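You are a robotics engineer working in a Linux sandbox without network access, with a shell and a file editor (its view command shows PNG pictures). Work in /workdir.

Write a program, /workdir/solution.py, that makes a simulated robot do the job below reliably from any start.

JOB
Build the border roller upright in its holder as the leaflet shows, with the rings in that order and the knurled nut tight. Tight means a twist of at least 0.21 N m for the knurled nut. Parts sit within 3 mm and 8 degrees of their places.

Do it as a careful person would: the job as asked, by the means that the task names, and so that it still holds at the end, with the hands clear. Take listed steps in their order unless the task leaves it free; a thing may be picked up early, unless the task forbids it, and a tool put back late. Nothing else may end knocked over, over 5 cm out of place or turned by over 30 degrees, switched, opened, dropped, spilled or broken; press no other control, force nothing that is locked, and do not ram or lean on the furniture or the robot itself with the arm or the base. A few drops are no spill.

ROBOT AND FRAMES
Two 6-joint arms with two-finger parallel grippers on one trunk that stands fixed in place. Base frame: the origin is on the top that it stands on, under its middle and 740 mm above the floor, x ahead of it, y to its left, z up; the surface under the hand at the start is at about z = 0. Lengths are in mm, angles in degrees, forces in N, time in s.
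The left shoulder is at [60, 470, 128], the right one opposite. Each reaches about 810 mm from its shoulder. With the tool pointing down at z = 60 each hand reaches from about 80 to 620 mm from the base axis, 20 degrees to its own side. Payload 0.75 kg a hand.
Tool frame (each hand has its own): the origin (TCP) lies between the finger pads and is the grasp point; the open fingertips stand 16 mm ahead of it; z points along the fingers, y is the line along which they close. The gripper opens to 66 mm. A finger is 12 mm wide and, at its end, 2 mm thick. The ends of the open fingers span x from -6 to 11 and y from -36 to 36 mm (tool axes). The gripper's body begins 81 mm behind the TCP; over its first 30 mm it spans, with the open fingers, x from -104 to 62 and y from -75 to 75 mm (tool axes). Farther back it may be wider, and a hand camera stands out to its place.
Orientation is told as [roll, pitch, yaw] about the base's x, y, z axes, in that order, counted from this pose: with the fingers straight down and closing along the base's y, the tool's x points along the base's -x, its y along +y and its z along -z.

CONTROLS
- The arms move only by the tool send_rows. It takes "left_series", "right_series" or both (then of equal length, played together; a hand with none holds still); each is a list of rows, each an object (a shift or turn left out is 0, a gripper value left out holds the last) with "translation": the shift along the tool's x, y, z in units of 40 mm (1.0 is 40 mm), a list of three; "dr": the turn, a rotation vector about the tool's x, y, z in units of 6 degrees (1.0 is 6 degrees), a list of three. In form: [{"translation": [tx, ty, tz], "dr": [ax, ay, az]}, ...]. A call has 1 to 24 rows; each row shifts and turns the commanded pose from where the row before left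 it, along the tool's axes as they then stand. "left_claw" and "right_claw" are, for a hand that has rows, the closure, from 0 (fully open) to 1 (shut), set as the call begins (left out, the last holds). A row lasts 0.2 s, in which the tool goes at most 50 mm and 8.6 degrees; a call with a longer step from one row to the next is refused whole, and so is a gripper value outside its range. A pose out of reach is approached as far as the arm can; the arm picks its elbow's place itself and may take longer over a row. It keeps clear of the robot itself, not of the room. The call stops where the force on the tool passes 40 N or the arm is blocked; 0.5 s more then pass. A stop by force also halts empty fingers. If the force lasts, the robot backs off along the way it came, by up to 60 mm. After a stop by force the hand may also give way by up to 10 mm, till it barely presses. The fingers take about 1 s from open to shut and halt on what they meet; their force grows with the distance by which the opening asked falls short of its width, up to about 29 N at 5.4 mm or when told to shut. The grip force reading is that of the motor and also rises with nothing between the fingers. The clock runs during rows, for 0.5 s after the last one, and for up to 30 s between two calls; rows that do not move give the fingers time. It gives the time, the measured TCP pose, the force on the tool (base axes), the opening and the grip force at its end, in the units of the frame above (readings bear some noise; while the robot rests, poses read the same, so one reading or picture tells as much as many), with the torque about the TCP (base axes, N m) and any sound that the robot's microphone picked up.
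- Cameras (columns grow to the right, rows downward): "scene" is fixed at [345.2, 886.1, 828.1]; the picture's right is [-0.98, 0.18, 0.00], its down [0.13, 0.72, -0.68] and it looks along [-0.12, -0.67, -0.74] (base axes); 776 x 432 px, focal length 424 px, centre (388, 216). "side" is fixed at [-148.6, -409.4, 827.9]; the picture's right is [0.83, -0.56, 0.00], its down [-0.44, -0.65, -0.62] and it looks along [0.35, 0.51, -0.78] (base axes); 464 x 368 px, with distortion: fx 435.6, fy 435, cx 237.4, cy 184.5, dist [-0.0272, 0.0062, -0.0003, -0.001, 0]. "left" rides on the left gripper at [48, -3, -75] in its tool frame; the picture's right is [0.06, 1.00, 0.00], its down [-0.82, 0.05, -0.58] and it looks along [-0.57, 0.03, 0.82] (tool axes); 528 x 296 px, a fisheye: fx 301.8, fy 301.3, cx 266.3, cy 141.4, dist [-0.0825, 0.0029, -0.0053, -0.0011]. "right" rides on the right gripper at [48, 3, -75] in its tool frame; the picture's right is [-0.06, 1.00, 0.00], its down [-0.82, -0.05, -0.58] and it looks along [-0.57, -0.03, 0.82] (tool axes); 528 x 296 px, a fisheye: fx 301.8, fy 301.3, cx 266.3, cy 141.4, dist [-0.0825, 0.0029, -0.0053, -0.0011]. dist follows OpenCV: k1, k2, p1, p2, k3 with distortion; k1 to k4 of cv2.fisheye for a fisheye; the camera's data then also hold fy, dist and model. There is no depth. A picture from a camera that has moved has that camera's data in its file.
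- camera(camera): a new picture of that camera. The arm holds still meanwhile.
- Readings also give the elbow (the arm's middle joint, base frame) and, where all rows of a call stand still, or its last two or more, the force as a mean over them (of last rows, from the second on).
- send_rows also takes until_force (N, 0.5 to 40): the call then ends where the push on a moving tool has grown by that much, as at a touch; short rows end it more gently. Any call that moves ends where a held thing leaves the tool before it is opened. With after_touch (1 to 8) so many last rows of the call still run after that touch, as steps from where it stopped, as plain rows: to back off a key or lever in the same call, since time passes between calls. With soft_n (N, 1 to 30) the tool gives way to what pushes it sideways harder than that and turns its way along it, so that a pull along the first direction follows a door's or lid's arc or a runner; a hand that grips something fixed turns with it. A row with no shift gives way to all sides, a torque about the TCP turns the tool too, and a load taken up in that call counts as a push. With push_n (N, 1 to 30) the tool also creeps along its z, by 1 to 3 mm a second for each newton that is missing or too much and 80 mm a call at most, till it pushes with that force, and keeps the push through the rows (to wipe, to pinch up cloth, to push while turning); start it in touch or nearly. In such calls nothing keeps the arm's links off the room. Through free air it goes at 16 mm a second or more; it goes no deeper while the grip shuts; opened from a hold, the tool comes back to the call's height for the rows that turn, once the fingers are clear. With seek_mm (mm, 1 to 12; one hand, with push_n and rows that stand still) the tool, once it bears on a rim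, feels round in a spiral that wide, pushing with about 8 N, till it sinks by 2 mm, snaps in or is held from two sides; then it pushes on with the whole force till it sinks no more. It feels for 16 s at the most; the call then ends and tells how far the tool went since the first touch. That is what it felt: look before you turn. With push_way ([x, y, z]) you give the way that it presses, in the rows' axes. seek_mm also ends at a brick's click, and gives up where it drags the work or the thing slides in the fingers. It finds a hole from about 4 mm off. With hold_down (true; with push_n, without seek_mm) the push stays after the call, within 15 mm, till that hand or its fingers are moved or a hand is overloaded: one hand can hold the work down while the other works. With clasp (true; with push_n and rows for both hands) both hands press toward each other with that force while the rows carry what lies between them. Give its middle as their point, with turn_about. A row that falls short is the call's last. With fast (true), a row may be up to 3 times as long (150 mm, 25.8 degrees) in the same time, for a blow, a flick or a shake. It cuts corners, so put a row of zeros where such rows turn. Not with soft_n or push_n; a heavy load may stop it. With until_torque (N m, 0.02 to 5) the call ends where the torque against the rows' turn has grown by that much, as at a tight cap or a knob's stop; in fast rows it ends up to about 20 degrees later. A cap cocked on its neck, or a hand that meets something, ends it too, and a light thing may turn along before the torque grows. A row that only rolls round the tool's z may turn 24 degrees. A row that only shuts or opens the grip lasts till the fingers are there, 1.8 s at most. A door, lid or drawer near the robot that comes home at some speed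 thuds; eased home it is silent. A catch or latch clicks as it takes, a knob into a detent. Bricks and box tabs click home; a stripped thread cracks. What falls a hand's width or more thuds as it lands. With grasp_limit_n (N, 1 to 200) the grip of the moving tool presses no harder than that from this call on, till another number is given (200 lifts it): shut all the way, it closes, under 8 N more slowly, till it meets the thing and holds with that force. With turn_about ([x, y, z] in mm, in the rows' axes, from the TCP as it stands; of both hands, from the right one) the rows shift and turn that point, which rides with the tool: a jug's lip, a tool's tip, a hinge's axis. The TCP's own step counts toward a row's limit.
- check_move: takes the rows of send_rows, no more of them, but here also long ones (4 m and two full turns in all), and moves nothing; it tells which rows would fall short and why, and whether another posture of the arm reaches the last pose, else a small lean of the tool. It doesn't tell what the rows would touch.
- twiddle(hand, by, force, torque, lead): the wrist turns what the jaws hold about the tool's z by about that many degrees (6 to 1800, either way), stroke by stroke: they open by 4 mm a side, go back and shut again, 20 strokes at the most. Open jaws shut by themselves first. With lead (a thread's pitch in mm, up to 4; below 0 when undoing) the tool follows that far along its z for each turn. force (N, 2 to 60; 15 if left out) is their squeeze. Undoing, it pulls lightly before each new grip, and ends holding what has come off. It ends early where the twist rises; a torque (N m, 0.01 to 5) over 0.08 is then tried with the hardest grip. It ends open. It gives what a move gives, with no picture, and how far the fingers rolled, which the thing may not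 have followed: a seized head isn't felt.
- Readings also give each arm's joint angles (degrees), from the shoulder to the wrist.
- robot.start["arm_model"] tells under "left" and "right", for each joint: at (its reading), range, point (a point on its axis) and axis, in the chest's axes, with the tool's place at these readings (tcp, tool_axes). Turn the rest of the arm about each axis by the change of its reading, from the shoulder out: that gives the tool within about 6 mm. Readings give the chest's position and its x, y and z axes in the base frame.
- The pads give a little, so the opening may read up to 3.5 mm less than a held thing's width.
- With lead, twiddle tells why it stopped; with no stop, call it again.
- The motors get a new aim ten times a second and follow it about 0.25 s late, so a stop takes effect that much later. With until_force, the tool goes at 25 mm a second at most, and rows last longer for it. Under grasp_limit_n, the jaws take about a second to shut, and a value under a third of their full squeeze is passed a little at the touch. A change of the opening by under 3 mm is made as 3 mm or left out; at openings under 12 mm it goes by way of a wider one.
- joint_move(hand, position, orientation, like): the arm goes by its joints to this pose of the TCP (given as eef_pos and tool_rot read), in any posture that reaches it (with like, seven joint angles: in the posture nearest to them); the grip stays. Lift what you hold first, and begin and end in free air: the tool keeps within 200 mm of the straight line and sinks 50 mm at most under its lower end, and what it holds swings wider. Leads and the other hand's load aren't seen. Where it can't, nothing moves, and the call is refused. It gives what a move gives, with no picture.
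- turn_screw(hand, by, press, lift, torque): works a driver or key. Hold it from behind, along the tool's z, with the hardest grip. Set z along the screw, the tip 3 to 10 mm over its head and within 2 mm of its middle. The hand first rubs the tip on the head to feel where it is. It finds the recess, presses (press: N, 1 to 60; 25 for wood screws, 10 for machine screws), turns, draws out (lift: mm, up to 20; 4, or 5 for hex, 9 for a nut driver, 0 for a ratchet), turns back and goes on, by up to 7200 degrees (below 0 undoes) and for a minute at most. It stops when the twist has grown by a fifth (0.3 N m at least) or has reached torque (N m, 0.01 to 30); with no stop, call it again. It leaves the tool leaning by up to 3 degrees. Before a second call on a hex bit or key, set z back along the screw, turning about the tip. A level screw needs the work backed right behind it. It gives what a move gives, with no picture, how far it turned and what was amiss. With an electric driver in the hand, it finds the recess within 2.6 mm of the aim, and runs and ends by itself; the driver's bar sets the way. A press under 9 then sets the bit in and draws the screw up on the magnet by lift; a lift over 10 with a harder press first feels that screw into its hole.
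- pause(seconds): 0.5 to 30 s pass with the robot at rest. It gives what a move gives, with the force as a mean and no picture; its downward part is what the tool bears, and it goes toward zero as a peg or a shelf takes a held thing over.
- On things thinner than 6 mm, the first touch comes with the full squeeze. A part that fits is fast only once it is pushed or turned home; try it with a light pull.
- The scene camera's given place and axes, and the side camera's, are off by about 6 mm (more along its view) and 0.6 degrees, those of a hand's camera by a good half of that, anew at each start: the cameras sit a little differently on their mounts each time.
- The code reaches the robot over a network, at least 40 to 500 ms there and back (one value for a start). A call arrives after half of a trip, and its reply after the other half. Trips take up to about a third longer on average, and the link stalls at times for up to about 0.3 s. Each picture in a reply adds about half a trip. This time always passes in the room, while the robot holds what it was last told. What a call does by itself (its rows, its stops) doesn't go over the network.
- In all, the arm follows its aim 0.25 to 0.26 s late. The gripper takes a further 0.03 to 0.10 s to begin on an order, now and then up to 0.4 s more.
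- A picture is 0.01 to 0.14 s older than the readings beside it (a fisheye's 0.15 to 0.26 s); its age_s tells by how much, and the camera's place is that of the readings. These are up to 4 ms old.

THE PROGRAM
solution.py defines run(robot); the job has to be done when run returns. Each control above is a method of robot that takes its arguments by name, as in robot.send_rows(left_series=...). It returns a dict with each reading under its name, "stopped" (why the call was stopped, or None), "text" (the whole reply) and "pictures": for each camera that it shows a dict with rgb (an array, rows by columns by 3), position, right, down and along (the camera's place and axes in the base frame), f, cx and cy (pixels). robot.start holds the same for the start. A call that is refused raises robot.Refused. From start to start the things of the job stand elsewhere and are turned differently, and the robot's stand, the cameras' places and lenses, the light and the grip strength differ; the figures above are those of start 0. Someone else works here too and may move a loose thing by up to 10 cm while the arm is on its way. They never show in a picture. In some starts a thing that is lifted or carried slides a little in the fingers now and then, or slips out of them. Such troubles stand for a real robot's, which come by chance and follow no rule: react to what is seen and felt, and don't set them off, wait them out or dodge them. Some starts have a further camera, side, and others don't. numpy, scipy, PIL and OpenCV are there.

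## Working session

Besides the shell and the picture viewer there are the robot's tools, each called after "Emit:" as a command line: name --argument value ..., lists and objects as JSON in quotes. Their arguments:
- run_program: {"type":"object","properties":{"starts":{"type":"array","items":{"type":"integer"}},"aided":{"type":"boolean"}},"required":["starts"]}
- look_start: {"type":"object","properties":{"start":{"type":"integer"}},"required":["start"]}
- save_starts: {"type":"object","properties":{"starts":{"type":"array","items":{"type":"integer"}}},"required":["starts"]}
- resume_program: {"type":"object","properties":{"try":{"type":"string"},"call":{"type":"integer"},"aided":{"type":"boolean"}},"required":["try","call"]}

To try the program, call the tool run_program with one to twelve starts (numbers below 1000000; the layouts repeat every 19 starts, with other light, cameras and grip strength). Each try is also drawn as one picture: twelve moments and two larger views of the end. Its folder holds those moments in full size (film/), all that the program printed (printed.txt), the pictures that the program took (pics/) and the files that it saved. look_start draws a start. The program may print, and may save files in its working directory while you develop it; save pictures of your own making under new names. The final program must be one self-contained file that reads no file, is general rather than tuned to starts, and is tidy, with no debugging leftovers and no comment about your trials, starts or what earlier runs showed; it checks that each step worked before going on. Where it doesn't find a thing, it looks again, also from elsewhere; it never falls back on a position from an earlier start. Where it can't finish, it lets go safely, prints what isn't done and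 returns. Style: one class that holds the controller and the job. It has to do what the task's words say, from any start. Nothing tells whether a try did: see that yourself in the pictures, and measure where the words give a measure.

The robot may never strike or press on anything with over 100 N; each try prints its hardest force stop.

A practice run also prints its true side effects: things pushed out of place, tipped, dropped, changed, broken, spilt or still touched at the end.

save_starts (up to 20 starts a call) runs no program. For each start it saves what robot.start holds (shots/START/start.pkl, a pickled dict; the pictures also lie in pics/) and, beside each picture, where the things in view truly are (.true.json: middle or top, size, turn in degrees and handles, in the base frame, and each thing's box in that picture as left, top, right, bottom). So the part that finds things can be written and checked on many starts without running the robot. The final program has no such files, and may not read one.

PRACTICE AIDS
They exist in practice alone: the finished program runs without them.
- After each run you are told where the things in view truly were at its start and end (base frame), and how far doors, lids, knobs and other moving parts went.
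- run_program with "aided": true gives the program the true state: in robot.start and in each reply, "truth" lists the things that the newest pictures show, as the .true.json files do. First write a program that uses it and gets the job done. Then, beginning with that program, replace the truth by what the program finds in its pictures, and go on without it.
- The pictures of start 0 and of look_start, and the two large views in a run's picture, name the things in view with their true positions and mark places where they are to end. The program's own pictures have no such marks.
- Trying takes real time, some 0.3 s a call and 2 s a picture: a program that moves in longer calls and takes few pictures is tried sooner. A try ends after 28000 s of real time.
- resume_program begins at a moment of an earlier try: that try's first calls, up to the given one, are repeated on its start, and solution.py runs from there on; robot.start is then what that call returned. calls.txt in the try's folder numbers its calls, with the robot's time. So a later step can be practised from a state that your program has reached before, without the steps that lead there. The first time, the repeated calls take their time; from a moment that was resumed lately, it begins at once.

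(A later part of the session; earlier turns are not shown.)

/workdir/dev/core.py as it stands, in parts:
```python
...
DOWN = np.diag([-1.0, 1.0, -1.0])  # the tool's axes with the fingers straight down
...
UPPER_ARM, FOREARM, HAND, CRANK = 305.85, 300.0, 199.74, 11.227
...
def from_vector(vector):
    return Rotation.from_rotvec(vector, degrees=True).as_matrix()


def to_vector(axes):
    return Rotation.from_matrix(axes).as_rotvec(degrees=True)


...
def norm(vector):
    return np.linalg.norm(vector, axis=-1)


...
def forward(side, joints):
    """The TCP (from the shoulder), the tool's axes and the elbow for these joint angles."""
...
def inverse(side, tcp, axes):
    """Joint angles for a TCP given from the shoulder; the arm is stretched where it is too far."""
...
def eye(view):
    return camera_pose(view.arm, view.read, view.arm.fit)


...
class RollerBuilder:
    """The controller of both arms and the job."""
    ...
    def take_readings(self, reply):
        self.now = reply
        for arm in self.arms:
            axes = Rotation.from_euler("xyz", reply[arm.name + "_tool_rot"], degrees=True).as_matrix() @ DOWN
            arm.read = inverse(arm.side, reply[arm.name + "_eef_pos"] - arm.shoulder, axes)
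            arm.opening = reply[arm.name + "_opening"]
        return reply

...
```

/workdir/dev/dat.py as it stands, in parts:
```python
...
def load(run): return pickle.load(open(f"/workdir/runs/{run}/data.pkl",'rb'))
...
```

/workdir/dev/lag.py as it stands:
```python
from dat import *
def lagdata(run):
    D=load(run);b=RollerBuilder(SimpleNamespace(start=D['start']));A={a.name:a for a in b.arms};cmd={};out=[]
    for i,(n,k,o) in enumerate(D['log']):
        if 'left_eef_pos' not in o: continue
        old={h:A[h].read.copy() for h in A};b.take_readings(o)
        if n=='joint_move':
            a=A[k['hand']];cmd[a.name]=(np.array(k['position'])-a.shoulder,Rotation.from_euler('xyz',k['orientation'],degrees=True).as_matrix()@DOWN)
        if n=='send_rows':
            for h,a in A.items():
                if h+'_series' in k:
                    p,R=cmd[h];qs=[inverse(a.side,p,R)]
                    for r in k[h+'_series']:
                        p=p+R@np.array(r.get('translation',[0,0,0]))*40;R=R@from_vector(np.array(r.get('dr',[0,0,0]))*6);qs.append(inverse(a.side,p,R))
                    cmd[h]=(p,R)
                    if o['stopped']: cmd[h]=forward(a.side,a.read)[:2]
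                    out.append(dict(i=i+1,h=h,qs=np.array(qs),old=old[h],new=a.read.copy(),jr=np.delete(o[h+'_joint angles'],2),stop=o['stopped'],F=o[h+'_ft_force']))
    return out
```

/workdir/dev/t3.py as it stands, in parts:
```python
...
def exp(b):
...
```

```bash
cd /workdir; cat runs/008_start0/notes.txt | sed 's/\[[0-9]*|0\] //; s/  */ /g' | awk '{print}' | cut -c1-130
```

```text
dc [ 2.13 -2.89 14.33 -0.1 -11.07 2.33] dr [ 1.78 -2.18 13.77 0.06 -10.81 1.78] lag [-0.31 1.63 -0.13 0.02 0.28 -0.52]
stairs 2
dc [0. 0. 0.12 0. 0. 0. ] dr [ 0.02 -0.18 0.38 0. -0.2 0.02] lag [-0.29 1.45 0.12 0.02 0.08 -0.5 ]
dc [0. 0. 0.12 0. 0. 0. ] dr [ 0.09 -0.01 0.18 0. -0.18 0.09] lag [-0.19 1.44 0.19 0.03 -0.09 -0.41]
dc [0. 0. 0.12 0. 0. 0. ] dr [ 0.03 -0.06 0.15 -0.06 -0. 0.13] lag [-0.16 1.38 0.22 -0.03 -0.09 -0.28]
dc [0. 0. 0.12 0. 0. 0. ] dr [ 0.01 -0.01 0.02 0. -0. 0.01] lag [-0.15 1.37 0.11 -0.03 -0.1 -0.26]
dc [0. 0. 0.12 0. 0. 0. ] dr [ 0.02 0.01 0.23 0.02 -0.11 0.02] lag [-0.13 1.38 0.23 -0.01 -0.21 -0.25]
dc [0. 0. 0.12 0. 0. 0. ] dr [ 0.01 -0.01 -0. 0. 0.01 0.01] lag [-0.12 1.37 0.11 -0.01 -0.19 -0.24]
dc [0. 0. 0.12 0. 0. 0. ] dr [-0.04 -0.01 0.29 0.04 0. -0.04] lag [-0.16 1.36 0.27 0.03 -0.19 -0.28]
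dc [0. 0. 0.12 0. 0. 0. ] dr [ 0.04 -0.07 0.2 -0.06 -0.04 0.05] lag [-0.11 1.29 0.35 -0.03 -0.23 -0.23]
dc [0. 0. 0.12 0. 0. 0. ] dr [ 0.01 -0.01 0.02 0. -0. 0.01] lag [-0.1 1.28 0.24 -0.03 -0.24 -0.22]
dc [0. 0. 0.12 0. 0. 0. ] dr [-0.04 -0.02 0.09 0.08 -0.01 -0.05] lag [-0.14 1.25 0.21 0.05 -0.25 -0.27]
dc [ 0. 0. -0.12 0. 0. 0. ] dr [ 0. -0.03 0.04 0. -0.01 0. ] lag [-0.14 1.23 0.37 0.05 -0.26 -0.27]
dc [ 0. 0. -0.12 0. 0. 0. ] dr [ 0.03 0.02 -0.07 -0.06 0.12 0.04] lag [-0.11 1.25 0.42 -0.01 -0.13 -0.23]
dc [ 0. 0. -0.12 0. 0. 0. ] dr [-0.01 -0.03 0.01 0.02 0.16 -0.01] lag [-0.11 1.22 0.55 0.01 0.03 -0.24]
dc [ 0. 0. -0.12 0. 0. 0. ] dr [ 0. -0. -0.03 -0. 0.04 0. ] lag [-0.11 1.21 0.64 0.01 0.07 -0.24]
dc [ 0. 0. -0.12 0. 0. 0. ] dr [ 0.01 -0.05 0.11 0. -0.06 0.01] lag [-0.11 1.16 0.87 0.01 0.01 -0.24]
dc [ 0. 0. -0.12 0. 0. 0. ] dr [ 0. -0. -0.03 -0. 0.04 0. ] lag [-0.11 1.16 0.95 0.01 0.05 -0.24]
dc [ 0. 0. -0.12 0. 0. 0. ] dr [ 0.01 0.04 -0.11 0. 0.07 0.01] lag [-0.1 1.19 0.97 0.01 0.12 -0.23]
dc [ 0. 0. -0.12 0. 0. 0. ] dr [-0.03 0. -0.3 0.04 0.07 -0.03] lag [-0.13 1.19 0.79 0.05 0.19 -0.26]
dc [ 0. 0. -0.12 0. 0. 0. ] dr [-0. -0.04 -0.11 0.04 -0.07 -0. ] lag [-0.13 1.16 0.8 0.09 0.12 -0.26]
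dc [ 0. 0. -0.12 0. 0. 0. ] dr [ 0.05 -0.03 -0. -0.08 -0.03 0.06] lag [-0.09 1.13 0.92 0.01 0.09 -0.21]
dc [ 0. 0. -0.12 0. 0. 0. ] dr [-0.04 -0.01 -0.21 0.04 -0.01 -0.04] lag [-0.12 1.12 0.83 0.05 0.08 -0.24]
dc [ 0. 0. -0.12 0. 0. 0. ] dr [ 0.01 -0.04 -0.15 -0.02 0.06 0.02] lag [-0.11 1.08 0.8 0.03 0.14 -0.23]
dc [ 0. 0. -0.12 0. 0. 0. ] dr [ 0.03 0.02 -0.17 -0.02 0. 0.03] lag [-0.08 1.1 0.75 0.01 0.15 -0.2 ]
dc [ 0. 0. -0.12 0. 0. 0. ] dr [-0. 0.02 -0.07 -0. 0.05 -0. ] lag [-0.09 1.13 0.8 0.01 0.19 -0.2 ]
dc [ 0. 0. -0.12 0. 0. 0. ] dr [-0. 0.03 -0.29 0.04 0.04 0. ] lag [-0.09 1.16 0.63 0.06 0.24 -0.2 ]
dc [ 0. 0. -0.12 0. 0. 0. ] dr [ 0.01 -0.07 0.06 -0.02 -0.12 0.01] lag [-0.08 1.08 0.8 0.04 0.11 -0.19]
dc [ 0. 0. 0.72 -0. 0. 0. ] dr [ 0.01 0.03 -0.06 -0.02 -0.11 0.01] lag [-0.07 1.11 0.02 0.02 0. -0.18]
stairs 4
dc [0. 0. 0. 0. 0.1 0. ] dr [-0.06 -0.04 0.27 0.08 -0.17 -0.07] lag [-0.13 1.07 0.29 0.1 -0.26 -0.25]
dc [0. 0. 0. 0. 0.1 0. ] dr [ 0. -0.03 0.05 0. -0.03 0. ] lag [-0.13 1.04 0.35 0.1 -0.39 -0.24]
dc [0. 0. 0. 0. 0.1 0. ] dr [ 0. 0.01 -0.02 -0.02 0.38 0. ] lag [-0.13 1.05 0.33 0.07 -0.12 -0.24]
dc [0. 0. 0. 0. 0.1 0. ] dr [ 0.02 0.04 -0.05 -0.06 0.09 0.02] lag [-0.1 1.09 0.28 0.01 -0.12 -0.22]
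dc [0. 0. 0. 0. 0.1 0. ] dr [ 0.01 -0.01 0.02 0. -0. 0.01] lag [-0.09 1.08 0.29 0.01 -0.23 -0.21]
dc [0. 0. 0. 0. 0.1 0. ] dr [-0.01 -0.02 0.02 -0. -0.01 -0.01] lag [-0.1 1.06 0.31 0.01 -0.33 -0.21]
dc [0. 0. 0. 0. 0.1 0. ] dr [ 0. -0.03 0.04 0. -0.01 0. ] lag [-0.1 1.03 0.35 0.01 -0.44 -0.21]
dc [0. 0. 0. 0. 0.1 0. ] dr [ 0.03 -0.03 0.03 -0. 0.5 0.02] lag [-0.07 1. 0.38 0.01 -0.05 -0.19]
dc [0. 0. 0. 0. 0.1 0. ] dr [ 0. -0.03 0.02 0. 0.01 0. ] lag [-0.07 0.97 0.4 0.01 -0.14 -0.19]
dc [0. 0. 0. 0. 0.1 0. ] dr [ 0. -0. -0.02 -0. 0.02 0. ] lag [-0.07 0.97 0.39 0.01 -0.22 -0.19]
dc [ 0. 0. 0. 0. -0.1 0. ] dr [0. 0. 0. 0. 0. 0.] lag [-0.07 0.97 0.39 0.01 -0.12 -0.19]
dc [ 0. 0. 0. 0. -0.1 0. ] dr [-0.01 -0.02 0.02 -0. -0.01 -0.01] lag [-0.08 0.96 0.41 0.01 -0.02 -0.2 ]
dc [ 0. 0. 0. 0. -0.1 0. ] dr [ 0.01 0.01 -0.04 0. 0.02 0.01] lag [-0.07 0.97 0.37 0.01 0.1 -0.19]
dc [ 0. 0. 0. 0. -0.1 0. ] dr [ 0.01 -0.01 0.02 0. -0. 0.01] lag [-0.06 0.96 0.38 0.01 0.2 -0.18]
dc [ 0. 0. 0. 0. -0.1 0. ] dr [-0.01 0.01 -0.03 -0. 0.02 -0.11] lag [-0.07 0.97 0.35 0.01 0.32 -0.29]
dc [ 0. 0. 0. 0. -0.1 0. ] dr [ 0.01 0.01 -0.04 0. 0.02 0.01] lag [-0.06 0.98 0.31 0.01 0.44 -0.28]
dc [ 0. 0. 0. 0. -0.1 0. ] dr [ 0. -0.03 0.03 -0.2 -0.4 0.12] lag [-0.06 0.96 0.34 -0.19 0.14 -0.16]
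dc [ 0. 0. 0. 0. -0.1 0. ] dr [ 0. -0. 0. -0. -0. -0.1] lag [-0.06 0.96 0.34 -0.19 0.24 -0.26]
dc [ 0. 0. 0. 0. -0.1 0. ] dr [ 0.08 0.01 -0.04 0.01 0.02 0.18] lag [ 0.02 0.97 0.3 -0.18 0.37 -0.08]
dc [ 0. 0. 0. 0. -0.1 0. ] dr [ 0.02 -0.04 0.05 0.24 -0.33 -0.1 ] lag [ 0.04 0.93 0.35 0.06 0.14 -0.17]
dc [ 0. 0. 0. 0. -0.1 0. ] dr [ 0. -0. -0.02 -0. 0.02 0. ] lag [ 0.04 0.93 0.33 0.06 0.26 -0.17]
dc [ 0. 0. 0. 0. -0.1 0. ] dr [-0. 0.03 -0.04 -0. 0.01 -0. ] lag [ 0.04 0.96 0.29 0.06 0.37 -0.18]
dc [ 0. 0. 0. 0. -0.1 0. ] dr [ 0.01 0.01 -0.06 0. 0.04 0.01] lag [ 0.04 0.97 0.24 0.06 0.51 -0.17]
dc [ 0. 0. 0. 0. -0.1 0. ] dr [-0.09 -0.03 0.01 -0.12 -0.33 -0.08] lag [-0.05 0.94 0.25 -0.06 0.28 -0.25]
dc [ 0. 0. 0. 0. -0.1 0. ] dr [ 0.04 -0.04 0.04 -0.08 -0.06 0.05] lag [-0.01 0.9 0.29 -0.14 0.33 -0.21]
dc [ 0. 0. 0. 0. -0.1 0. ] dr [ 0.01 0.02 -0.02 0. 0.01 0.01] lag [-0. 0.92 0.27 -0.14 0.44 -0.2 ]
dc [ 0. 0. 0. -0. 0.6 0. ] dr [ 0. 0.07 -0.08 0.28 -0.03 -0.02] lag [ 0. 0.99 0.19 0.14 -0.2 -0.21]
stairs 1
dc [0. 0.2 0. 0. 0. 0. ] dr [-0.01 -0.06 0.08 -0. -0.02 -0.01] lag [-0.01 0.73 0.27 0.14 -0.22 -0.23]
dc [0. 0.2 0. 0. 0. 0. ] dr [ 0.01 -0.01 0.03 0. -0.02 0.01] lag [-0. 0.52 0.3 0.14 -0.24 -0.22]
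dc [0. 0.2 0. 0. 0. 0. ] dr [ 0.08 0.07 -0.03 -0.2 0.06 0.09] lag [ 0.08 0.39 0.27 -0.06 -0.18 -0.12]
dc [0. 0.2 0. 0. 0. 0. ] dr [ 0.08 0.13 0. -0.12 0.03 0.09] lag [ 0.16 0.31 0.27 -0.18 -0.15 -0.04]
dc [0. 0.2 0. 0. 0. 0. ] dr [-0.03 0.27 -0. 0.18 -0.01 -0.15] lag [ 0.12 0.39 0.27 -0. -0.16 -0.19]
dc [0. 0.2 0. 0. 0. 0. ] dr [0.01 0.21 0.04 0.05 0.02 0.2 ] lag [ 0.13 0.4 0.31 0.04 -0.13 0.01]
dc [0. 0.2 0. 0. 0. 0. ] dr [-0.05 0.19 -0.06 0.04 0.15 -0.06] lag [ 0.08 0.39 0.25 0.08 0.02 -0.04]
dc [0. 0.2 0. 0. 0. 0. ] dr [ 0.01 -0.05 0.1 -0.04 -0.33 0.01] lag [ 0.09 0.14 0.36 0.04 -0.31 -0.03]
dc [0. 0.2 0. 0. 0. 0. ] dr [ 0.01 0.47 -0.05 0.02 0.22 -0. ] lag [ 0.1 0.4 0.31 0.06 -0.09 -0.03]
dc [0. 0.2 0. 0. 0. 0. ] dr [ 0.01 -0.02 0.05 -0.02 -0.16 0.02] lag [ 0.11 0.18 0.35 0.04 -0.25 -0.01]
dc [ 0. -0.2 0. 0. 0. 0. ] dr [-0.04 0.04 -0.02 0.08 0.04 -0.05] lag [ 0.08 0.42 0.33 0.12 -0.22 -0.06]
dc [ 0. -0.2 0. 0. 0. 0. ] dr [ 0.05 0.04 -0.04 -0.1 0.3 0.05] lag [ 0.12 0.66 0.29 0.02 0.09 -0.01]
dc [ 0. -0.2 0. 0. 0. 0. ] dr [-0.03 -0.05 0.07 0.06 -0.1 -0.03] lag [ 0.09 0.81 0.36 0.08 -0.01 -0.04]
dc [ 0. -0.2 0. 0. 0. 0. ] dr [ 0.01 0.04 -0.06 0. 0.02 0.01] lag [ 0.1 1.05 0.31 0.08 0.01 -0.04]
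dc [ 0. -0.2 0. 0. 0. 0. ] dr [-0. -0.06 0.05 0.02 0.15 -0.01] lag [ 0.09 1.19 0.35 0.1 0.16 -0.05]
dc [ 0. -0.2 0. 0. 0. 0. ] dr [ 0.08 0.03 -0.06 -0.27 0.07 0.21] lag [ 0.18 1.42 0.3 -0.17 0.23 0.16]
dc [ 0. -0.2 0. 0. 0. 0. ] dr [-0.06 -0.01 -0.02 0.04 -0.2 -0.06] lag [ 0.11 1.61 0.28 -0.14 0.03 0.1 ]
dc [ 0. -0.2 0. 0. 0. 0. ] dr [ 0.01 -0.1 0.11 -0.02 -0.15 0.01] lag [ 0.12 1.71 0.39 -0.16 -0.12 0.11]
dc [ 0. -0.2 0. 0. 0. 0. ] dr [ 0.04 -0.2 -0.02 -0.02 0.08 0.04] lag [ 0.16 1.71 0.37 -0.17 -0.05 0.15]
dc [ 0. -0.2 0. 0. 0. 0. ] dr [-0.03 -0.17 -0.08 0.04 0.03 -0.03] lag [ 0.13 1.75 0.29 -0.14 -0.02 0.12]
dc [ 0. -0.2 0. 0. 0. 0. ] dr [-0.01 -0.39 0. 0.02 0.03 -0.01] lag [ 0.12 1.56 0.29 -0.12 0.01 0.12]
dc [ 0. -0.2 0. 0. 0. 0. ] dr [ 0.02 -0.16 0.12 -0.02 -0.1 0.02] lag [ 0.14 1.6 0.41 -0.14 -0.09 0.14]
dc [ 0. -0.2 0. 0. 0. 0. ] dr [-0.02 -0.39 0.07 0.02 -0.03 -0.02] lag [ 0.12 1.41 0.47 -0.12 -0.12 0.12]
dc [ 0. -0.2 0. 0. 0. 0. ] dr [ 0. -0.06 -0.01 0. 0.07 0.1 ] lag [ 0.12 1.55 0.46 -0.12 -0.05 0.23]
dc [ 0. -0.2 0. 0. 0. 0. ] dr [ 0.03 -0.14 -0.12 -0.02 0.12 0.04] lag [ 0.16 1.6 0.34 -0.14 0.07 0.26]
dc [ 0. -0.2 0. 0. 0. 0. ] dr [-0. -0.35 0.09 0.02 -0.09 0. ] lag [ 0.16 1.45 0.43 -0.12 -0.02 0.26]
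dc [ 0. 1.2 0. -0. 0. 0. ] dr [ 0.02 0.03 -0.04 0. 0.01 0.02] lag [ 0.17 0.28 0.39 -0.12 -0.01 0.28]
shoulder jump 1
dc [0. 0.8 0. 0. 0. 0. ] dr [-0.01 0.46 0.15 -0.02 -0.25 -0.01] lag [ 0.17 -0.05 0.54 -0.14 -0.26 0.27]
dc [ 0. -1.6 0. -0. 0. 0. ] dr [-0.03 -0.2 0.03 0.06 0.08 -0.03] lag [ 0.14 1.35 0.57 -0.08 -0.18 0.24]
dc [0. 1.6 0. 0. 0. 0. ] dr [ 0.01 0.48 -0.05 0.06 -0.01 0.01] lag [ 0.15 0.23 0.52 -0.01 -0.19 0.25]
dc [ 0. -1.6 0. -0. 0. 0. ] dr [ 0. -0.16 -0.07 -0.02 0.09 0.01] lag [ 0.16 1.67 0.45 -0.03 -0.1 0.25]
shoulder jump 4
dc [0. 1.6 0. 0. 0. 0. ] dr [ 0. -0.05 0.03 0.04 -0.2 -0. ] lag [ 0.16 0.02 0.48 0. -0.3 0.25]
dc [ 0. -1.6 0. -0. 0. 0. ] dr [-0.01 -0.32 0.03 -0.02 0.15 -0.01] lag [ 0.15 1.29 0.51 -0.02 -0.14 0.25]
dc [0. 1.6 0. 0. 0. 0. ] dr [ 0.01 0.46 0.05 -0.02 -0.15 0.01] lag [ 0.16 0.16 0.56 -0.03 -0.3 0.26]
dc [ 0. -1.6 0. -0. 0. 0. ] dr [-0.01 -0.13 0.09 0.02 0.19 -0.01] lag [ 0.15 1.62 0.65 -0.01 -0.11 0.25]
shoulder jump 12
dc [0. 1.6 0. 0. 0. 0. ] dr [ 0.04 0.07 -0.06 -0.06 0.07 0.04] lag [ 0.19 0.1 0.59 -0.07 -0.04 0.29]
dc [ 0. -1.6 0. -0. 0. 0. ] dr [-0.01 0.19 -0.1 0.04 0.19 -0.02] lag [ 0.18 1.89 0.49 -0.03 0.14 0.27]
dc [0. 1.6 0. 0. 0. 0. ] dr [ 0.02 0.01 -0.11 -0.02 -0.04 0.02] lag [ 0.2 0.3 0.38 -0.05 0.11 0.29]
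dc [ 0. -1.6 0. -0. 0. 0. ] dr [-0.05 -0.25 0.15 0.04 -0.11 -0.05] lag [ 0.15 1.64 0.53 -0.01 -0.01 0.24]
degauss 2 10
dc [-0.25 0.26 -1.28 -0.21 1.07 -0.72] dr [-0.23 0.23 -1.29 -0.1 1. -0.93] lag [ 0.13 1.08 0.32 -0.12 -0.24 -0.06]
dc [-2.61 -1.89 1.41 2.53 1.25 -0.08] dr [-2.57 -1.48 1.09 2.27 0.71 -0.28] lag [ 0.17 0.78 0.55 -0.16 -0.45 -0.02]
dc [4.65 0.44 2.49 1.46 1.09 0.63] dr [4.42 0.05 2.14 1.26 0.65 0.65] lag [ 0.3 0.97 0.54 -0.17 -0.27 0.31]
dc [-0.82 -2.09 0.26 -2.73 1.33 -0.7 ] dr [-0.71 -1.9 0.2 -2.57 0.96 -0.38] lag [ 0.37 0.67 0.61 -0.19 -0.17 0.58]
dc [-1.81 -0.19 1.49 1.84 0.92 -0.44] dr [-1.58 0.08 1.43 1.51 -0.03 -0.38] lag [ 0.38 0.7 0.74 -0.08 -0.49 0.28]
degauss 1 20
dc [ 2.02 0.42 0.32 -1.08 -0.43 -0.71] dr [ 1.96 0.02 -0. -1.06 -0.28 -0.47] lag [ 0.35 0.74 0.66 -0.03 -0.18 0.45]
dc [ 1.31 0.26 -1.57 -2.99 2.52 -3.03] dr [ 0.82 0.07 -1.07 -3.01 2.17 -2.93] lag [ 0.13 0.77 0.39 -0.14 -0.14 0.24]
dc [-2.69 -1.56 -0.53 0.63 -2.92 -3.92] dr [-2.62 -0.8 -0.14 0.5 -2.87 -3.67] lag [ 0.22 0.9 0.45 -0.06 -0.27 0.12]
dc [-3.6 -2.63 -0.71 2.42 0.01 -1.31] dr [-3.58 -1.99 0.17 2.21 -0.26 -1.37] lag [ 0.14 0.98 0.66 0.06 -0.23 0.02]
dc [ 2.58 -0.79 -0.86 -1.39 2.37 1.32] dr [ 2.32 -0.35 -0.15 -1.33 1.74 1.13] lag [ 0.19 0.99 0.4 -0.04 -0.17 -0.01]
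degauss 3 7
dc [ 0.87 2.34 -3.48 0.99 -0.66 0.52] dr [ 0.82 1.92 -3.12 0.92 -0.13 0.87] lag [0.35 0.95 0.37 0.03 0.32 0.34]
dc [-3.17 -2.64 -1.27 4.41 -0.1 -1.37] dr [-3.2 -2.16 -0.67 4.19 -0.07 -1.03] lag [ 0.14 0.93 0.4 -0.06 0.26 0.13]
dc [-2.01 1.24 -3.64 2.64 1.32 -1.87] dr [-1.5 0.79 -3.3 2.33 1.6 -1.46] lag [ 0.4 1.13 0.42 -0.01 0.31 0.18]
dc [-0.1 -4. -0.38 1.27 0.76 2.18] dr [ 0.08 -3.24 -0.08 1.14 0.72 2.22] lag [0.47 0.97 0.33 0. 0.19 0.16]
dc [ 2.56 -1.26 -1.16 -2.59 1.51 -3.38] dr [ 2.37 -0.53 -0.58 -2.4 1.51 -3.12] lag [0.29 0.8 0.7 0.09 0.06 0.17]
mono 4
dc [ 1. 2.5 1.5 1. -1.5 1. ] dr [ 0.63 1.15 0.64 0.94 -1.2 0.7 ] lag [ 0.09 0.29 -0.04 -0.08 0.19 -0.1 ]
dc [ 1. 2.5 1.5 1. -1.5 1. ] dr [ 0.65 1.29 1.45 1.14 -1.1 0.63] lag [ 0.06 0.34 -0.24 -0. 0.4 -0.14]
dc [ 1. 2.5 1.5 1. -1.5 1. ] dr [ 0.64 1.37 0.58 0.97 -1.07 0.72] lag [-0.05 0.56 -0.46 -0.06 0.48 -0.24]
dc [ 1. 2.5 1.5 1. -1.5 1. ] dr [ 1.01 1.41 0.32 0.8 -1.12 0.68] lag [-0.08 0.5 -0.28 -0. 0.29 -0.29]
dc [ 1. 2.5 1.5 1. -1.5 1. ] dr [ 0.72 1.44 0.2 0.64 -1.15 0.7 ] lag [ 0. 0.54 -0.41 -0.14 0.39 -0.29]
mono 12
dc [ 1. 2.5 1.5 1. -1.5 1. ] dr [ 0.6 1.1 0.75 0.94 -1.25 1.17] lag [ 0.11 0.36 -0.15 -0.22 0.26 0.22]
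dc [ 1. 2.5 1.5 1. -1.5 1. ] dr [ 1.24 1.28 0.66 0.74 -1.25 0.72] lag [ 0.23 0.31 -0.09 -0.2 0.38 0.04]
dc [ 1. 2.5 1.5 1. -1.5 1. ] dr [ 0.9 1.05 0.63 0.78 -1.71 1.07] lag [ 0.23 0.03 0.23 -0.04 -0.04 0.23]
dc [ 1. 2.5 1.5 1. -1.5 1. ] dr [ 1.29 0.92 0.88 0.68 -1.53 0.97] lag [ 0.24 -0.22 0.47 -0.14 -0.23 0.15]
dc [ 1. 2.5 1.5 1. -1.5 1. ] dr [ 0.77 0.85 2.15 0.65 -1.87 0.87] lag [ 0.33 -0.27 0.68 -0.2 -0.31 0.25]
mono 22
dc [ 1. 2.5 1.5 1. -1.5 1. ] dr [ 0.65 1.2 0.62 0.95 -1.08 1.12] lag [ 0.31 -0. 0.15 -0.1 0.15 0.21]
dc [ 1. 2.5 1.5 1. -1.5 1. ] dr [ 0.77 1.08 1.58 1.2 -1.1 0.95] lag [ 0.4 -0.1 0.09 -0.02 0.36 0.1 ]
dc [ 1. 2.5 1.5 1. -1.5 1. ] dr [ 0.93 0.98 1.1 0.92 -1.63 1.31] lag [ 0.29 -0.04 0.03 -0.02 0.37 0.29]
dc [ 1. 2.5 1.5 1. -1.5 1. ] dr [ 0.84 1.02 0.69 0.9 -1.4 1.12] lag [ 0.35 -0.06 -0.31 0.12 0.7 0.24]
dc [ 1. 2.5 1.5 1. -1.5 1. ] dr [ 0.82 1.38 1.28 0.56 -1.09 1.03] lag [ 0.3 -0.07 -0.56 -0.04 0.85 0.2 ]
```

```bash
cd /workdir/dev; cat > l4.py <<'E'
from dat import *
D=load('008_start0');b=RollerBuilder(SimpleNamespace(start=D['start']));a=b.arms[0]
import matplotlib
E
python3 l4.py 2>&1 | tail -1; cat > l4.py <<'E'
from dat import *
import sys
D=load('008_start0');b=RollerBuilder(SimpleNamespace(start=D['start']));a=b.arms[0]
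for dec in(9,3,2):
  out=[]
  for i,(n,k,o) in enumerate(D['log']):
    b.take_readings(o)
    if n=='joint_move': p,R=np.array(k['position'])-a.shoulder,Rotation.from_euler('xyz',k['orientation'],degrees=True).as_matrix()@DOWN
    else:
        for r in k['left_series']:
            p=p+R@np.round(r['translation'],dec)*40;R=R@from_vector(np.round(r['dr'],dec)*6)
    pr,Rr,_=forward(-1,a.read)
    out.append(np.r_[a.read-inverse(-1,p,R),pr-p,to_vector(Rr@R.T),o['clock']])
  print(dec);print(np.array(out)[-43::3])
print(D['log'][-1][2]['text'])
E
python3 l4.py
```

```text
ModuleNotFoundError: No module named 'matplotlib'
9
[[  0.09   0.29  -0.04  -0.08   0.19  -0.1   -0.4   -0.1   -1.8    0.4    0.2   -0.2  194.3 ]
 [  0.06   0.34  -0.24  -0.     0.4   -0.14  -0.4   -0.2   -1.1    0.4    0.3   -0.2  198.4 ]
 [ -0.05   0.56  -0.46  -0.06   0.48  -0.24   0.9   -0.3   -1.5    0.5    0.3   -0.2  202.6 ]
 [ -0.08   0.5   -0.28  -0.     0.29  -0.29   0.9   -0.2   -2.     0.4    0.3   -0.2  206.7 ]
 [  0.     0.54  -0.41  -0.14   0.39  -0.29   0.9   -0.4   -1.6    0.5    0.2   -0.3  210.9 ]
 [  0.11   0.36  -0.15  -0.22   0.26   0.22   0.1   -0.1   -1.7    0.5    0.1    0.1  216.6 ]
 [  0.23   0.31  -0.09  -0.2    0.38   0.04  -1.1   -0.1   -1.7    0.6    0.2   -0.2  222.4 ]
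 [  0.23   0.03   0.23  -0.04  -0.04   0.23  -1.6   -0.3   -1.4    0.2    0.1   -0.   228.1 ]
 [  0.24  -0.22   0.47  -0.14  -0.23   0.15  -1.7    0.3   -0.9    0.1   -0.1   -0.1  233.9 ]
 [  0.33  -0.27   0.68  -0.2   -0.31   0.25  -2.4    0.5   -1.7    0.2   -0.1   -0.1  239.7 ]
 [  0.31  -0.     0.15  -0.1    0.15   0.21  -2.1   -0.2   -0.8    0.3    0.1   -0.1  247.4 ]
 [  0.4   -0.1    0.09  -0.02   0.36   0.1   -3.2   -0.2    0.2    0.3    0.2   -0.3  255.2 ]
 [  0.29  -0.04   0.03  -0.02   0.37   0.29  -2.4    0.     0.1    0.3    0.2   -0.   262.9 ]
 [  0.35  -0.06  -0.31   0.12   0.7    0.24  -3.1   -0.6    2.     0.2    0.3   -0.1  270.7 ]
 [  0.3   -0.07  -0.56  -0.04   0.85   0.2   -2.1   -0.4    3.4    0.2    0.1   -0.1  278.6 ]]
3
[[  0.08   0.25   0.06  -0.14   0.08   0.03  -0.21   0.11  -2.1    0.4    0.13  -0.06 194.3 ]
 [  0.05   0.31  -0.16  -0.06   0.31  -0.02  -0.15  -0.    -1.32   0.4    0.23  -0.07 198.4 ]
 [ -0.06   0.53  -0.39  -0.12   0.39  -0.13   1.14  -0.11  -1.7    0.5    0.23  -0.08 202.6 ]
 [ -0.1    0.46  -0.21  -0.07   0.2   -0.18   1.15   0.02  -2.1    0.4    0.22  -0.09 206.7 ]
 [ -0.     0.49  -0.34  -0.21   0.32  -0.18   1.08  -0.17  -1.66   0.5    0.12  -0.19 210.9 ]
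 [  0.09   0.34  -0.14  -0.28   0.23   0.31   0.35   0.08  -1.63   0.51   0.03   0.2  216.6 ]
 [  0.22   0.28  -0.1   -0.26   0.37   0.12  -0.83   0.1   -1.46   0.61   0.12  -0.12 222.4 ]
 [  0.2   -0.     0.19  -0.1    0.     0.29  -1.3   -0.06  -0.98   0.21   0.03   0.08 228.1 ]
 [  0.21  -0.24   0.38  -0.2   -0.15   0.2   -1.38   0.51  -0.32   0.11  -0.16  -0.03 233.9 ]
 [  0.31  -0.28   0.54  -0.26  -0.18   0.28  -2.06   0.68  -0.91   0.22  -0.15  -0.04 239.7 ]
 [  0.27  -0.    -0.05  -0.19   0.33   0.24  -1.6    0.03   0.28   0.33   0.02  -0.04 247.4 ]
 [  0.35  -0.08  -0.19  -0.13   0.61   0.12  -2.48   0.03   1.55   0.35   0.1   -0.24 255.2 ]
 [  0.23   0.01  -0.34  -0.16   0.68   0.31  -1.45   0.22   1.72   0.37   0.08   0.07 262.9 ]
 [  0.27   0.01  -0.76  -0.05   1.07   0.26  -1.9   -0.38   3.88   0.29   0.15  -0.02 270.7 ]
 [  0.21   0.03  -1.1   -0.24   1.27   0.22  -0.66  -0.21   5.55   0.3   -0.08  -0.01 278.6 ]]
2
[[  0.48  -0.02   0.06  -0.05   0.65   0.38  -4.04   0.11  -0.15   0.58   0.37  -0.1  194.3 ]
 [  0.57  -0.27   0.26  -0.13   0.6    0.58  -4.91   0.57   0.57   0.55   0.25  -0.   198.4 ]
 [  0.45  -0.28   0.38  -0.26   0.48   0.44  -3.9    1.41   0.01   0.62   0.15  -0.02 202.6 ]
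 [  0.5   -0.38   0.54  -0.08   0.3    0.59  -4.7    0.91  -0.13   0.42   0.21   0.09 206.7 ]
 [  0.59  -0.57   0.73  -0.18   0.19   0.64  -5.29   1.14   0.26   0.38   0.06   0.04 210.9 ]
 [  0.71  -0.99   1.38  -0.14   0.06   1.18  -7.59   2.58  -0.25   0.45   0.16   0.46 216.6 ]
 [  0.72  -1.4    2.21   0.18  -0.15   0.89 -10.31   4.18  -1.65   0.42   0.53   0.18 222.4 ]
 [  0.78  -1.93   3.17   0.55  -0.9    1.19 -12.64   4.43  -2.91  -0.07   0.63   0.44 228.1 ]
 [  0.82  -2.39   3.84   0.58  -1.28   1.2  -13.99   5.62  -3.23  -0.22   0.56   0.41 233.9 ]
 [  0.92  -2.77   4.81   0.69  -1.77   1.5  -16.32   6.83  -5.53  -0.22   0.71   0.59 239.7 ]
 [  0.88  -2.33   3.85   0.41  -1.38   1.48 -13.64   5.38  -3.64  -0.13   0.4    0.6  247.4 ]
 [  0.74  -2.3    3.46   0.34  -1.18   1.1  -12.17   5.53  -1.82  -0.22   0.25   0.37 255.2 ]
 [  0.55  -2.18   3.02   0.06  -1.03   1.25  -9.56   5.93  -0.37  -0.19  -0.08   0.7  262.9 ]
 [  0.57  -1.95   2.01  -0.1   -0.44   1.29  -8.02   4.57   3.25  -0.23  -0.31   0.71 270.7 ]
 [  0.41  -1.77   1.18  -0.55   0.06   1.22  -4.85   4.93   6.27  -0.08  -0.77   0.79 278.6 ]]
clock: 278.6
left_eef_pos: [297.9, 149.6, 203.4]
left_tool_rot: [0.2, 0.1, -0.1]
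left_ft_force: [0.7, -0.5, 3.6]
left_torque: [0.11, 0.08, -0.02]
left_opening: 66.0
left_gripper_force: 0.1
left_joint angles: [53.4, 7.9, 0.0, 84.8, 0.0, 87.6, 53.3]
left_elbow: [120.1, 389.8, 417.1]
right_eef_pos: [336.5, -104.9, 220.5]
right_tool_rot: [-0.8, 0.5, 0.1]
right_ft_force: [0.0, -0.7, 0.4]
right_torque: [0.0, -0.02, -0.03]
right_opening: 66.0
right_gripper_force: 0.1
right_joint angles: [52.9, 21.0, 0.0, 62.6, 0.0, 97.4, 52.8]
right_elbow: [157.9, -340.0, 387.0]
left joints allow a turn about the tool's z of: [220.0, -120.0]
chest position: [-0.0, -0.0, 127.9]
chest axes: [[1.0, 0.0, 0.0], [0.0, 1.0, 0.0], [0.0, 0.0, 1.0]]
```

```bash
cd /workdir/dev; cat > l4.py <<'E'
from dat import *
import sys
D=load('008_start0');b=RollerBuilder(SimpleNamespace(start=D['start']));a=b.arms[0]
for mode in('cmd','meas','after','mid'):
  out=[]
  for i,(n,k,o) in enumerate(D['log']):
    Rm=forward(-1,a.read)[1]
    b.take_readings(o)
    if n=='joint_move': p,R=np.array(k['position'])-a.shoulder,Rotation.from_euler('xyz',k['orientation'],degrees=True).as_matrix()@DOWN
    else:
        for r in k['left_series']:
            d=from_vector(np.array(r['dr'])*6)
            A={'cmd':R,'meas':Rm,'after':R@d,'mid':R@from_vector(np.array(r['dr'])*3)}[mode]
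            p=p+A@np.array(r['translation'])*40;R=R@d;Rm=Rm@d
    pr,Rr,_=forward(-1,a.read)
    out.append(np.r_[a.read-inverse(-1,p,R),pr-p,to_vector(Rr@R.T),o['clock']])
  print(mode);print(np.array(out)[-43::6])
E
python3 l4.py
```

```text
cmd
[[  0.09   0.29  -0.04  -0.08   0.19  -0.1   -0.4   -0.1   -1.8    0.4    0.2   -0.2  194.3 ]
 [ -0.05   0.56  -0.46  -0.06   0.48  -0.24   0.9   -0.3   -1.5    0.5    0.3   -0.2  202.6 ]
 [  0.     0.54  -0.41  -0.14   0.39  -0.29   0.9   -0.4   -1.6    0.5    0.2   -0.3  210.9 ]
 [  0.23   0.31  -0.09  -0.2    0.38   0.04  -1.1   -0.1   -1.7    0.6    0.2   -0.2  222.4 ]
 [  0.24  -0.22   0.47  -0.14  -0.23   0.15  -1.7    0.3   -0.9    0.1   -0.1   -0.1  233.9 ]
 [  0.31  -0.     0.15  -0.1    0.15   0.21  -2.1   -0.2   -0.8    0.3    0.1   -0.1  247.4 ]
 [  0.29  -0.04   0.03  -0.02   0.37   0.29  -2.4   -0.     0.1    0.3    0.2   -0.   262.9 ]
 [  0.3   -0.07  -0.56  -0.04   0.85   0.2   -2.1   -0.4    3.4    0.2    0.1   -0.1  278.6 ]]
meas
[[  0.12   1.56  -1.64  -0.08   0.52  -0.07   3.36  -5.43  -2.22   0.4    0.2   -0.2  194.3 ]
 [ -0.01   1.96  -2.22  -0.06   0.84  -0.21   5.03  -6.21  -2.     0.5    0.3   -0.2  202.6 ]
 [  0.01   2.15  -2.44  -0.14   0.82  -0.28   5.83  -7.04  -2.1    0.5    0.2   -0.3  210.9 ]
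 [  0.28   2.24  -2.51  -0.2    0.87   0.09   4.61  -8.22  -2.35   0.6    0.2   -0.2  222.4 ]
 [  0.23   2.16  -2.53  -0.14   0.39   0.14   5.69  -9.49  -1.58   0.1   -0.1   -0.1  233.9 ]
 [  0.28   2.64  -3.02  -0.1    0.68   0.19   6.18 -10.96  -2.34   0.3    0.1   -0.1  247.4 ]
 [  0.29   2.83  -3.44  -0.02   0.97   0.29   6.44 -11.81  -1.38   0.3    0.2   -0.   262.9 ]
 [  0.25   3.08  -4.25  -0.04   1.38   0.15   7.86 -13.19   1.1    0.2    0.1   -0.1  278.6 ]]
after
[[ -24.31   48.93  -25.56   -0.08  -22.94  -24.51  211.19 -191.52  -98.23    0.4     0.2    -0.2   194.3 ]
 [ -24.79   49.33  -25.99   -0.06  -22.76  -24.99  213.4  -192.33  -98.18    0.5     0.3    -0.2   202.6 ]
 [ -25.43   49.61  -25.92   -0.14  -23.17  -25.72  215.34 -194.04  -99.05    0.5     0.2    -0.3   210.9 ]
 [ -25.25   49.71  -25.7    -0.2   -23.41  -25.44  213.83 -195.57  -99.39    0.6     0.2    -0.2   222.4 ]
 [ -26.78   49.77  -25.32   -0.14  -24.43  -26.88  217.18 -198.    -98.99    0.1    -0.1    -0.1   233.9 ]
 [ -26.89   50.05  -25.48   -0.1   -24.28  -26.99  217.28 -199.14  -99.81    0.3     0.1    -0.1   247.4 ]
 [ -27.3    50.16  -25.5    -0.02  -24.31  -27.3   217.98 -199.92  -99.72    0.3     0.2    -0.    262.9 ]
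 [ -28.25   50.53  -25.73   -0.04  -24.58  -28.35  220.76 -203.24  -98.99    0.2     0.1    -0.1   278.6 ]]
mid
[[  -5.89   26.64  -19.91   -0.08   -6.29   -6.08  105.45  -95.83  -50.29    0.4     0.2    -0.2   194.3 ]
 [  -6.08   27.01  -20.4    -0.06   -6.03   -6.28  107.21  -96.33  -50.11    0.5     0.3    -0.2   202.6 ]
 [  -6.13   27.2   -20.46   -0.14   -6.22   -6.42  108.17  -97.24  -50.6     0.5     0.2    -0.3   210.9 ]
 [  -5.84   27.15  -20.26   -0.2    -6.28   -6.03  106.42  -97.85  -50.82    0.6     0.2    -0.2   222.4 ]
 [  -6.05   27.03  -20.02   -0.14   -6.99   -6.14  107.79  -98.86  -50.23    0.1    -0.1    -0.1   233.9 ]
 [  -5.99   27.32  -20.3    -0.1    -6.71   -6.09  107.64  -99.68  -50.59    0.3     0.1    -0.1   247.4 ]
 [  -6.05   27.4   -20.45   -0.02   -6.59   -6.05  107.84  -99.97  -50.11    0.3     0.2    -0.    262.9 ]
 [  -6.12   27.71  -21.08   -0.04   -6.41   -6.22  109.38 -101.84  -48.1     0.2     0.1    -0.1   278.6 ]]
```

```bash
cd /workdir/dev; cat > l5.py <<'E'
from lag import *
def model(q,P):
    reach = UPPER_ARM*np.sin(np.radians(q[1]+CRANK))+FOREARM*np.sin(np.radians(q[1]+q[2]))
    fore=np.sin(np.radians(q[1]+q[2]))
    c=np.array([0,P[0]*reach/400+P[1],P[2]*fore,0,P[3],0]);h=np.array([P[4],P[5]*reach/400+P[6],P[7],P[8],P[9],P[10]])
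    return c,h
def jac(side,q):
    p,R,_=forward(side,q);return np.stack([inverse(side,p+.1*e,R)-inverse(side,p-.1*e,R) for e in np.eye(3)],1)/.2
runs=['006_start0','006_start12','007_start1','007_start12','008_start0']
data=[]
for r in runs:
    L=lagdata(r)
    for h,side in(('left',-1),('right',1)):
        S=[]
        for d in L:
            if d['h']!=h: continue
            qs=d['qs']
            if np.abs(qs[-1]-qs[0]).max()<1e-6: continue
            if d['stop'] or (r=='007_start12' and d['i']>150): break
            n=len(qs)-1
            dq=qs[-1]-qs[max(1,n-2)] if n>2 else d['new']-d['old']
            ok=(np.abs(dq)>.06)&(np.abs(d['new']-d['old'])>.1)
            if n==24 or np.abs(d['new']-qs[-1]).max()>6 or d['new'][2]<20: ok[:]=False
            q=d['new'];Jt=np.stack([forward(side,q+.01*e)[0]-forward(side,q)[0] for e in np.eye(6)],1)/.01
            S.append((q,q-qs[-1],np.sign(dq),ok,jac(side,q),n,Jt,np.abs(q-d['old'])[1:3].max()))
        if S: data.append(S)
def run(x,show=False):
    P=x[:11];v=np.exp(x[11:]);nll=0;E=[]
    for S in data:
        m=np.zeros(15);C=np.diag(np.r_[[1]*3,v[0]*np.array([.5,1,1,.5,1,.5]),v[1]*np.array([.5,1,1,.5,1,.5])]**2)
        for q,z,s,ok,J,n,Jt,far in S:
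            c,h=model(q,P)
            f=v[8]**n if False else 1
            C=C+np.diag(np.r_[[v[2]**2*n]*3,(v[3]*np.array([.3,1,1,.3,.3,.3]))**2*(1+far/10),(v[4]*np.array([0,1,.3,0,0,0]))**2*(1+far/10)])
            if not ok.any(): continue
            H=np.c_[J,np.eye(6),-np.diag(s)];r=z-(c-s*h)-H@m
            Rn=np.diag(np.array([v[5],v[6],v[7],v[8],v[9],v[10]])**2)
            H,rr,Rn=H[ok],r[ok],Rn[ok][:,ok];Sg=H@C@H.T+Rn;Si=np.linalg.inv(Sg)
            d2=rr@Si@rr;nll+=.5*np.linalg.slogdet(Sg)[1]+(6+ok.sum())/2*np.log1p(d2/6)
            K=C@H.T@Si;m=m+K@rr;C=C-K@H@C
            E.append(np.r_[Jt@(r*ok),n,far])
    if show:
        E=np.array(E)
        for name,k in(('short',E[:,4]<12),('long',E[:,4]>=12)): print(name,k.sum(),'xy',np.percentile(norm(E[k,:2]),[50,90]),'z',np.percentile(np.abs(E[k,2]),[50,90]))
    return nll
from scipy.optimize import minimize
x=np.r_[.96,-.12,.45,0,.15,.48,.22,.35,.15,.25,.2,np.log([.3,.15,.25,.05,.03,.12,.15,.2,.15,.15,.15])]
print(run(x,True))
x=minimize(run,x,method='L-BFGS-B',options=dict(maxiter=25)).x
print(run(x,True),x[:11],np.exp(x[11:]).round(3).tolist())
y=x.copy();y[11:13]=y[14:16]=-9;print('drift only',run(y,True))
y=x.copy();y[13]=-9;y[14]=np.log(.15);print('joint only',run(y,True))
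E
time python3 l5.py
```

```text
Traceback (most recent call last):
  File "/workdir/dev/l5.py", line 12, in <module>
    L=lagdata(r)
  File "/workdir/dev/lag.py", line 4, in lagdata
    for i,(n,k,o) in enumerate(D['log']):
                               ~^^^^^^^
KeyError: 'log'

real	0m0.685s
user	0m0.636s
sys	0m0.087s
```

```bash
cd /workdir/dev; sed -i "s/runs=\['006_start0','006_start12',/runs=[/" l5.py; time python3 l5.py
```

```text
short 206 xy [0.81 1.75] z [0.82 3.39]
long 59 xy [1.3  2.63] z [0.84 2.78]
-848.0575005025817
short 206 xy [0.78 1.71] z [0.76 3.14]
long 59 xy [1.19 2.55] z [0.81 2.28]
-919.5529754323053 [ 1.02 -0.13  0.46  0.01  0.15  0.64  0.06  0.35  0.13  0.12  0.1 ] [0.039, 0.026, 0.14, 0.027, 0.03, 0.102, 0.138, 0.16, 0.136, 0.163, 0.147]
short 206 xy [0.94 1.97] z [0.79 3.37]
long 59 xy [1.18 2.43] z [0.96 2.82]
drift only -848.7517886965048
short 206 xy [0.9  1.89] z [0.76 3.26]
long 59 xy [1.18 2.81] z [0.96 3.01]
joint only -768.1301117094225
real	0m15.330s
user	0m17.601s
sys	0m0.133s
```

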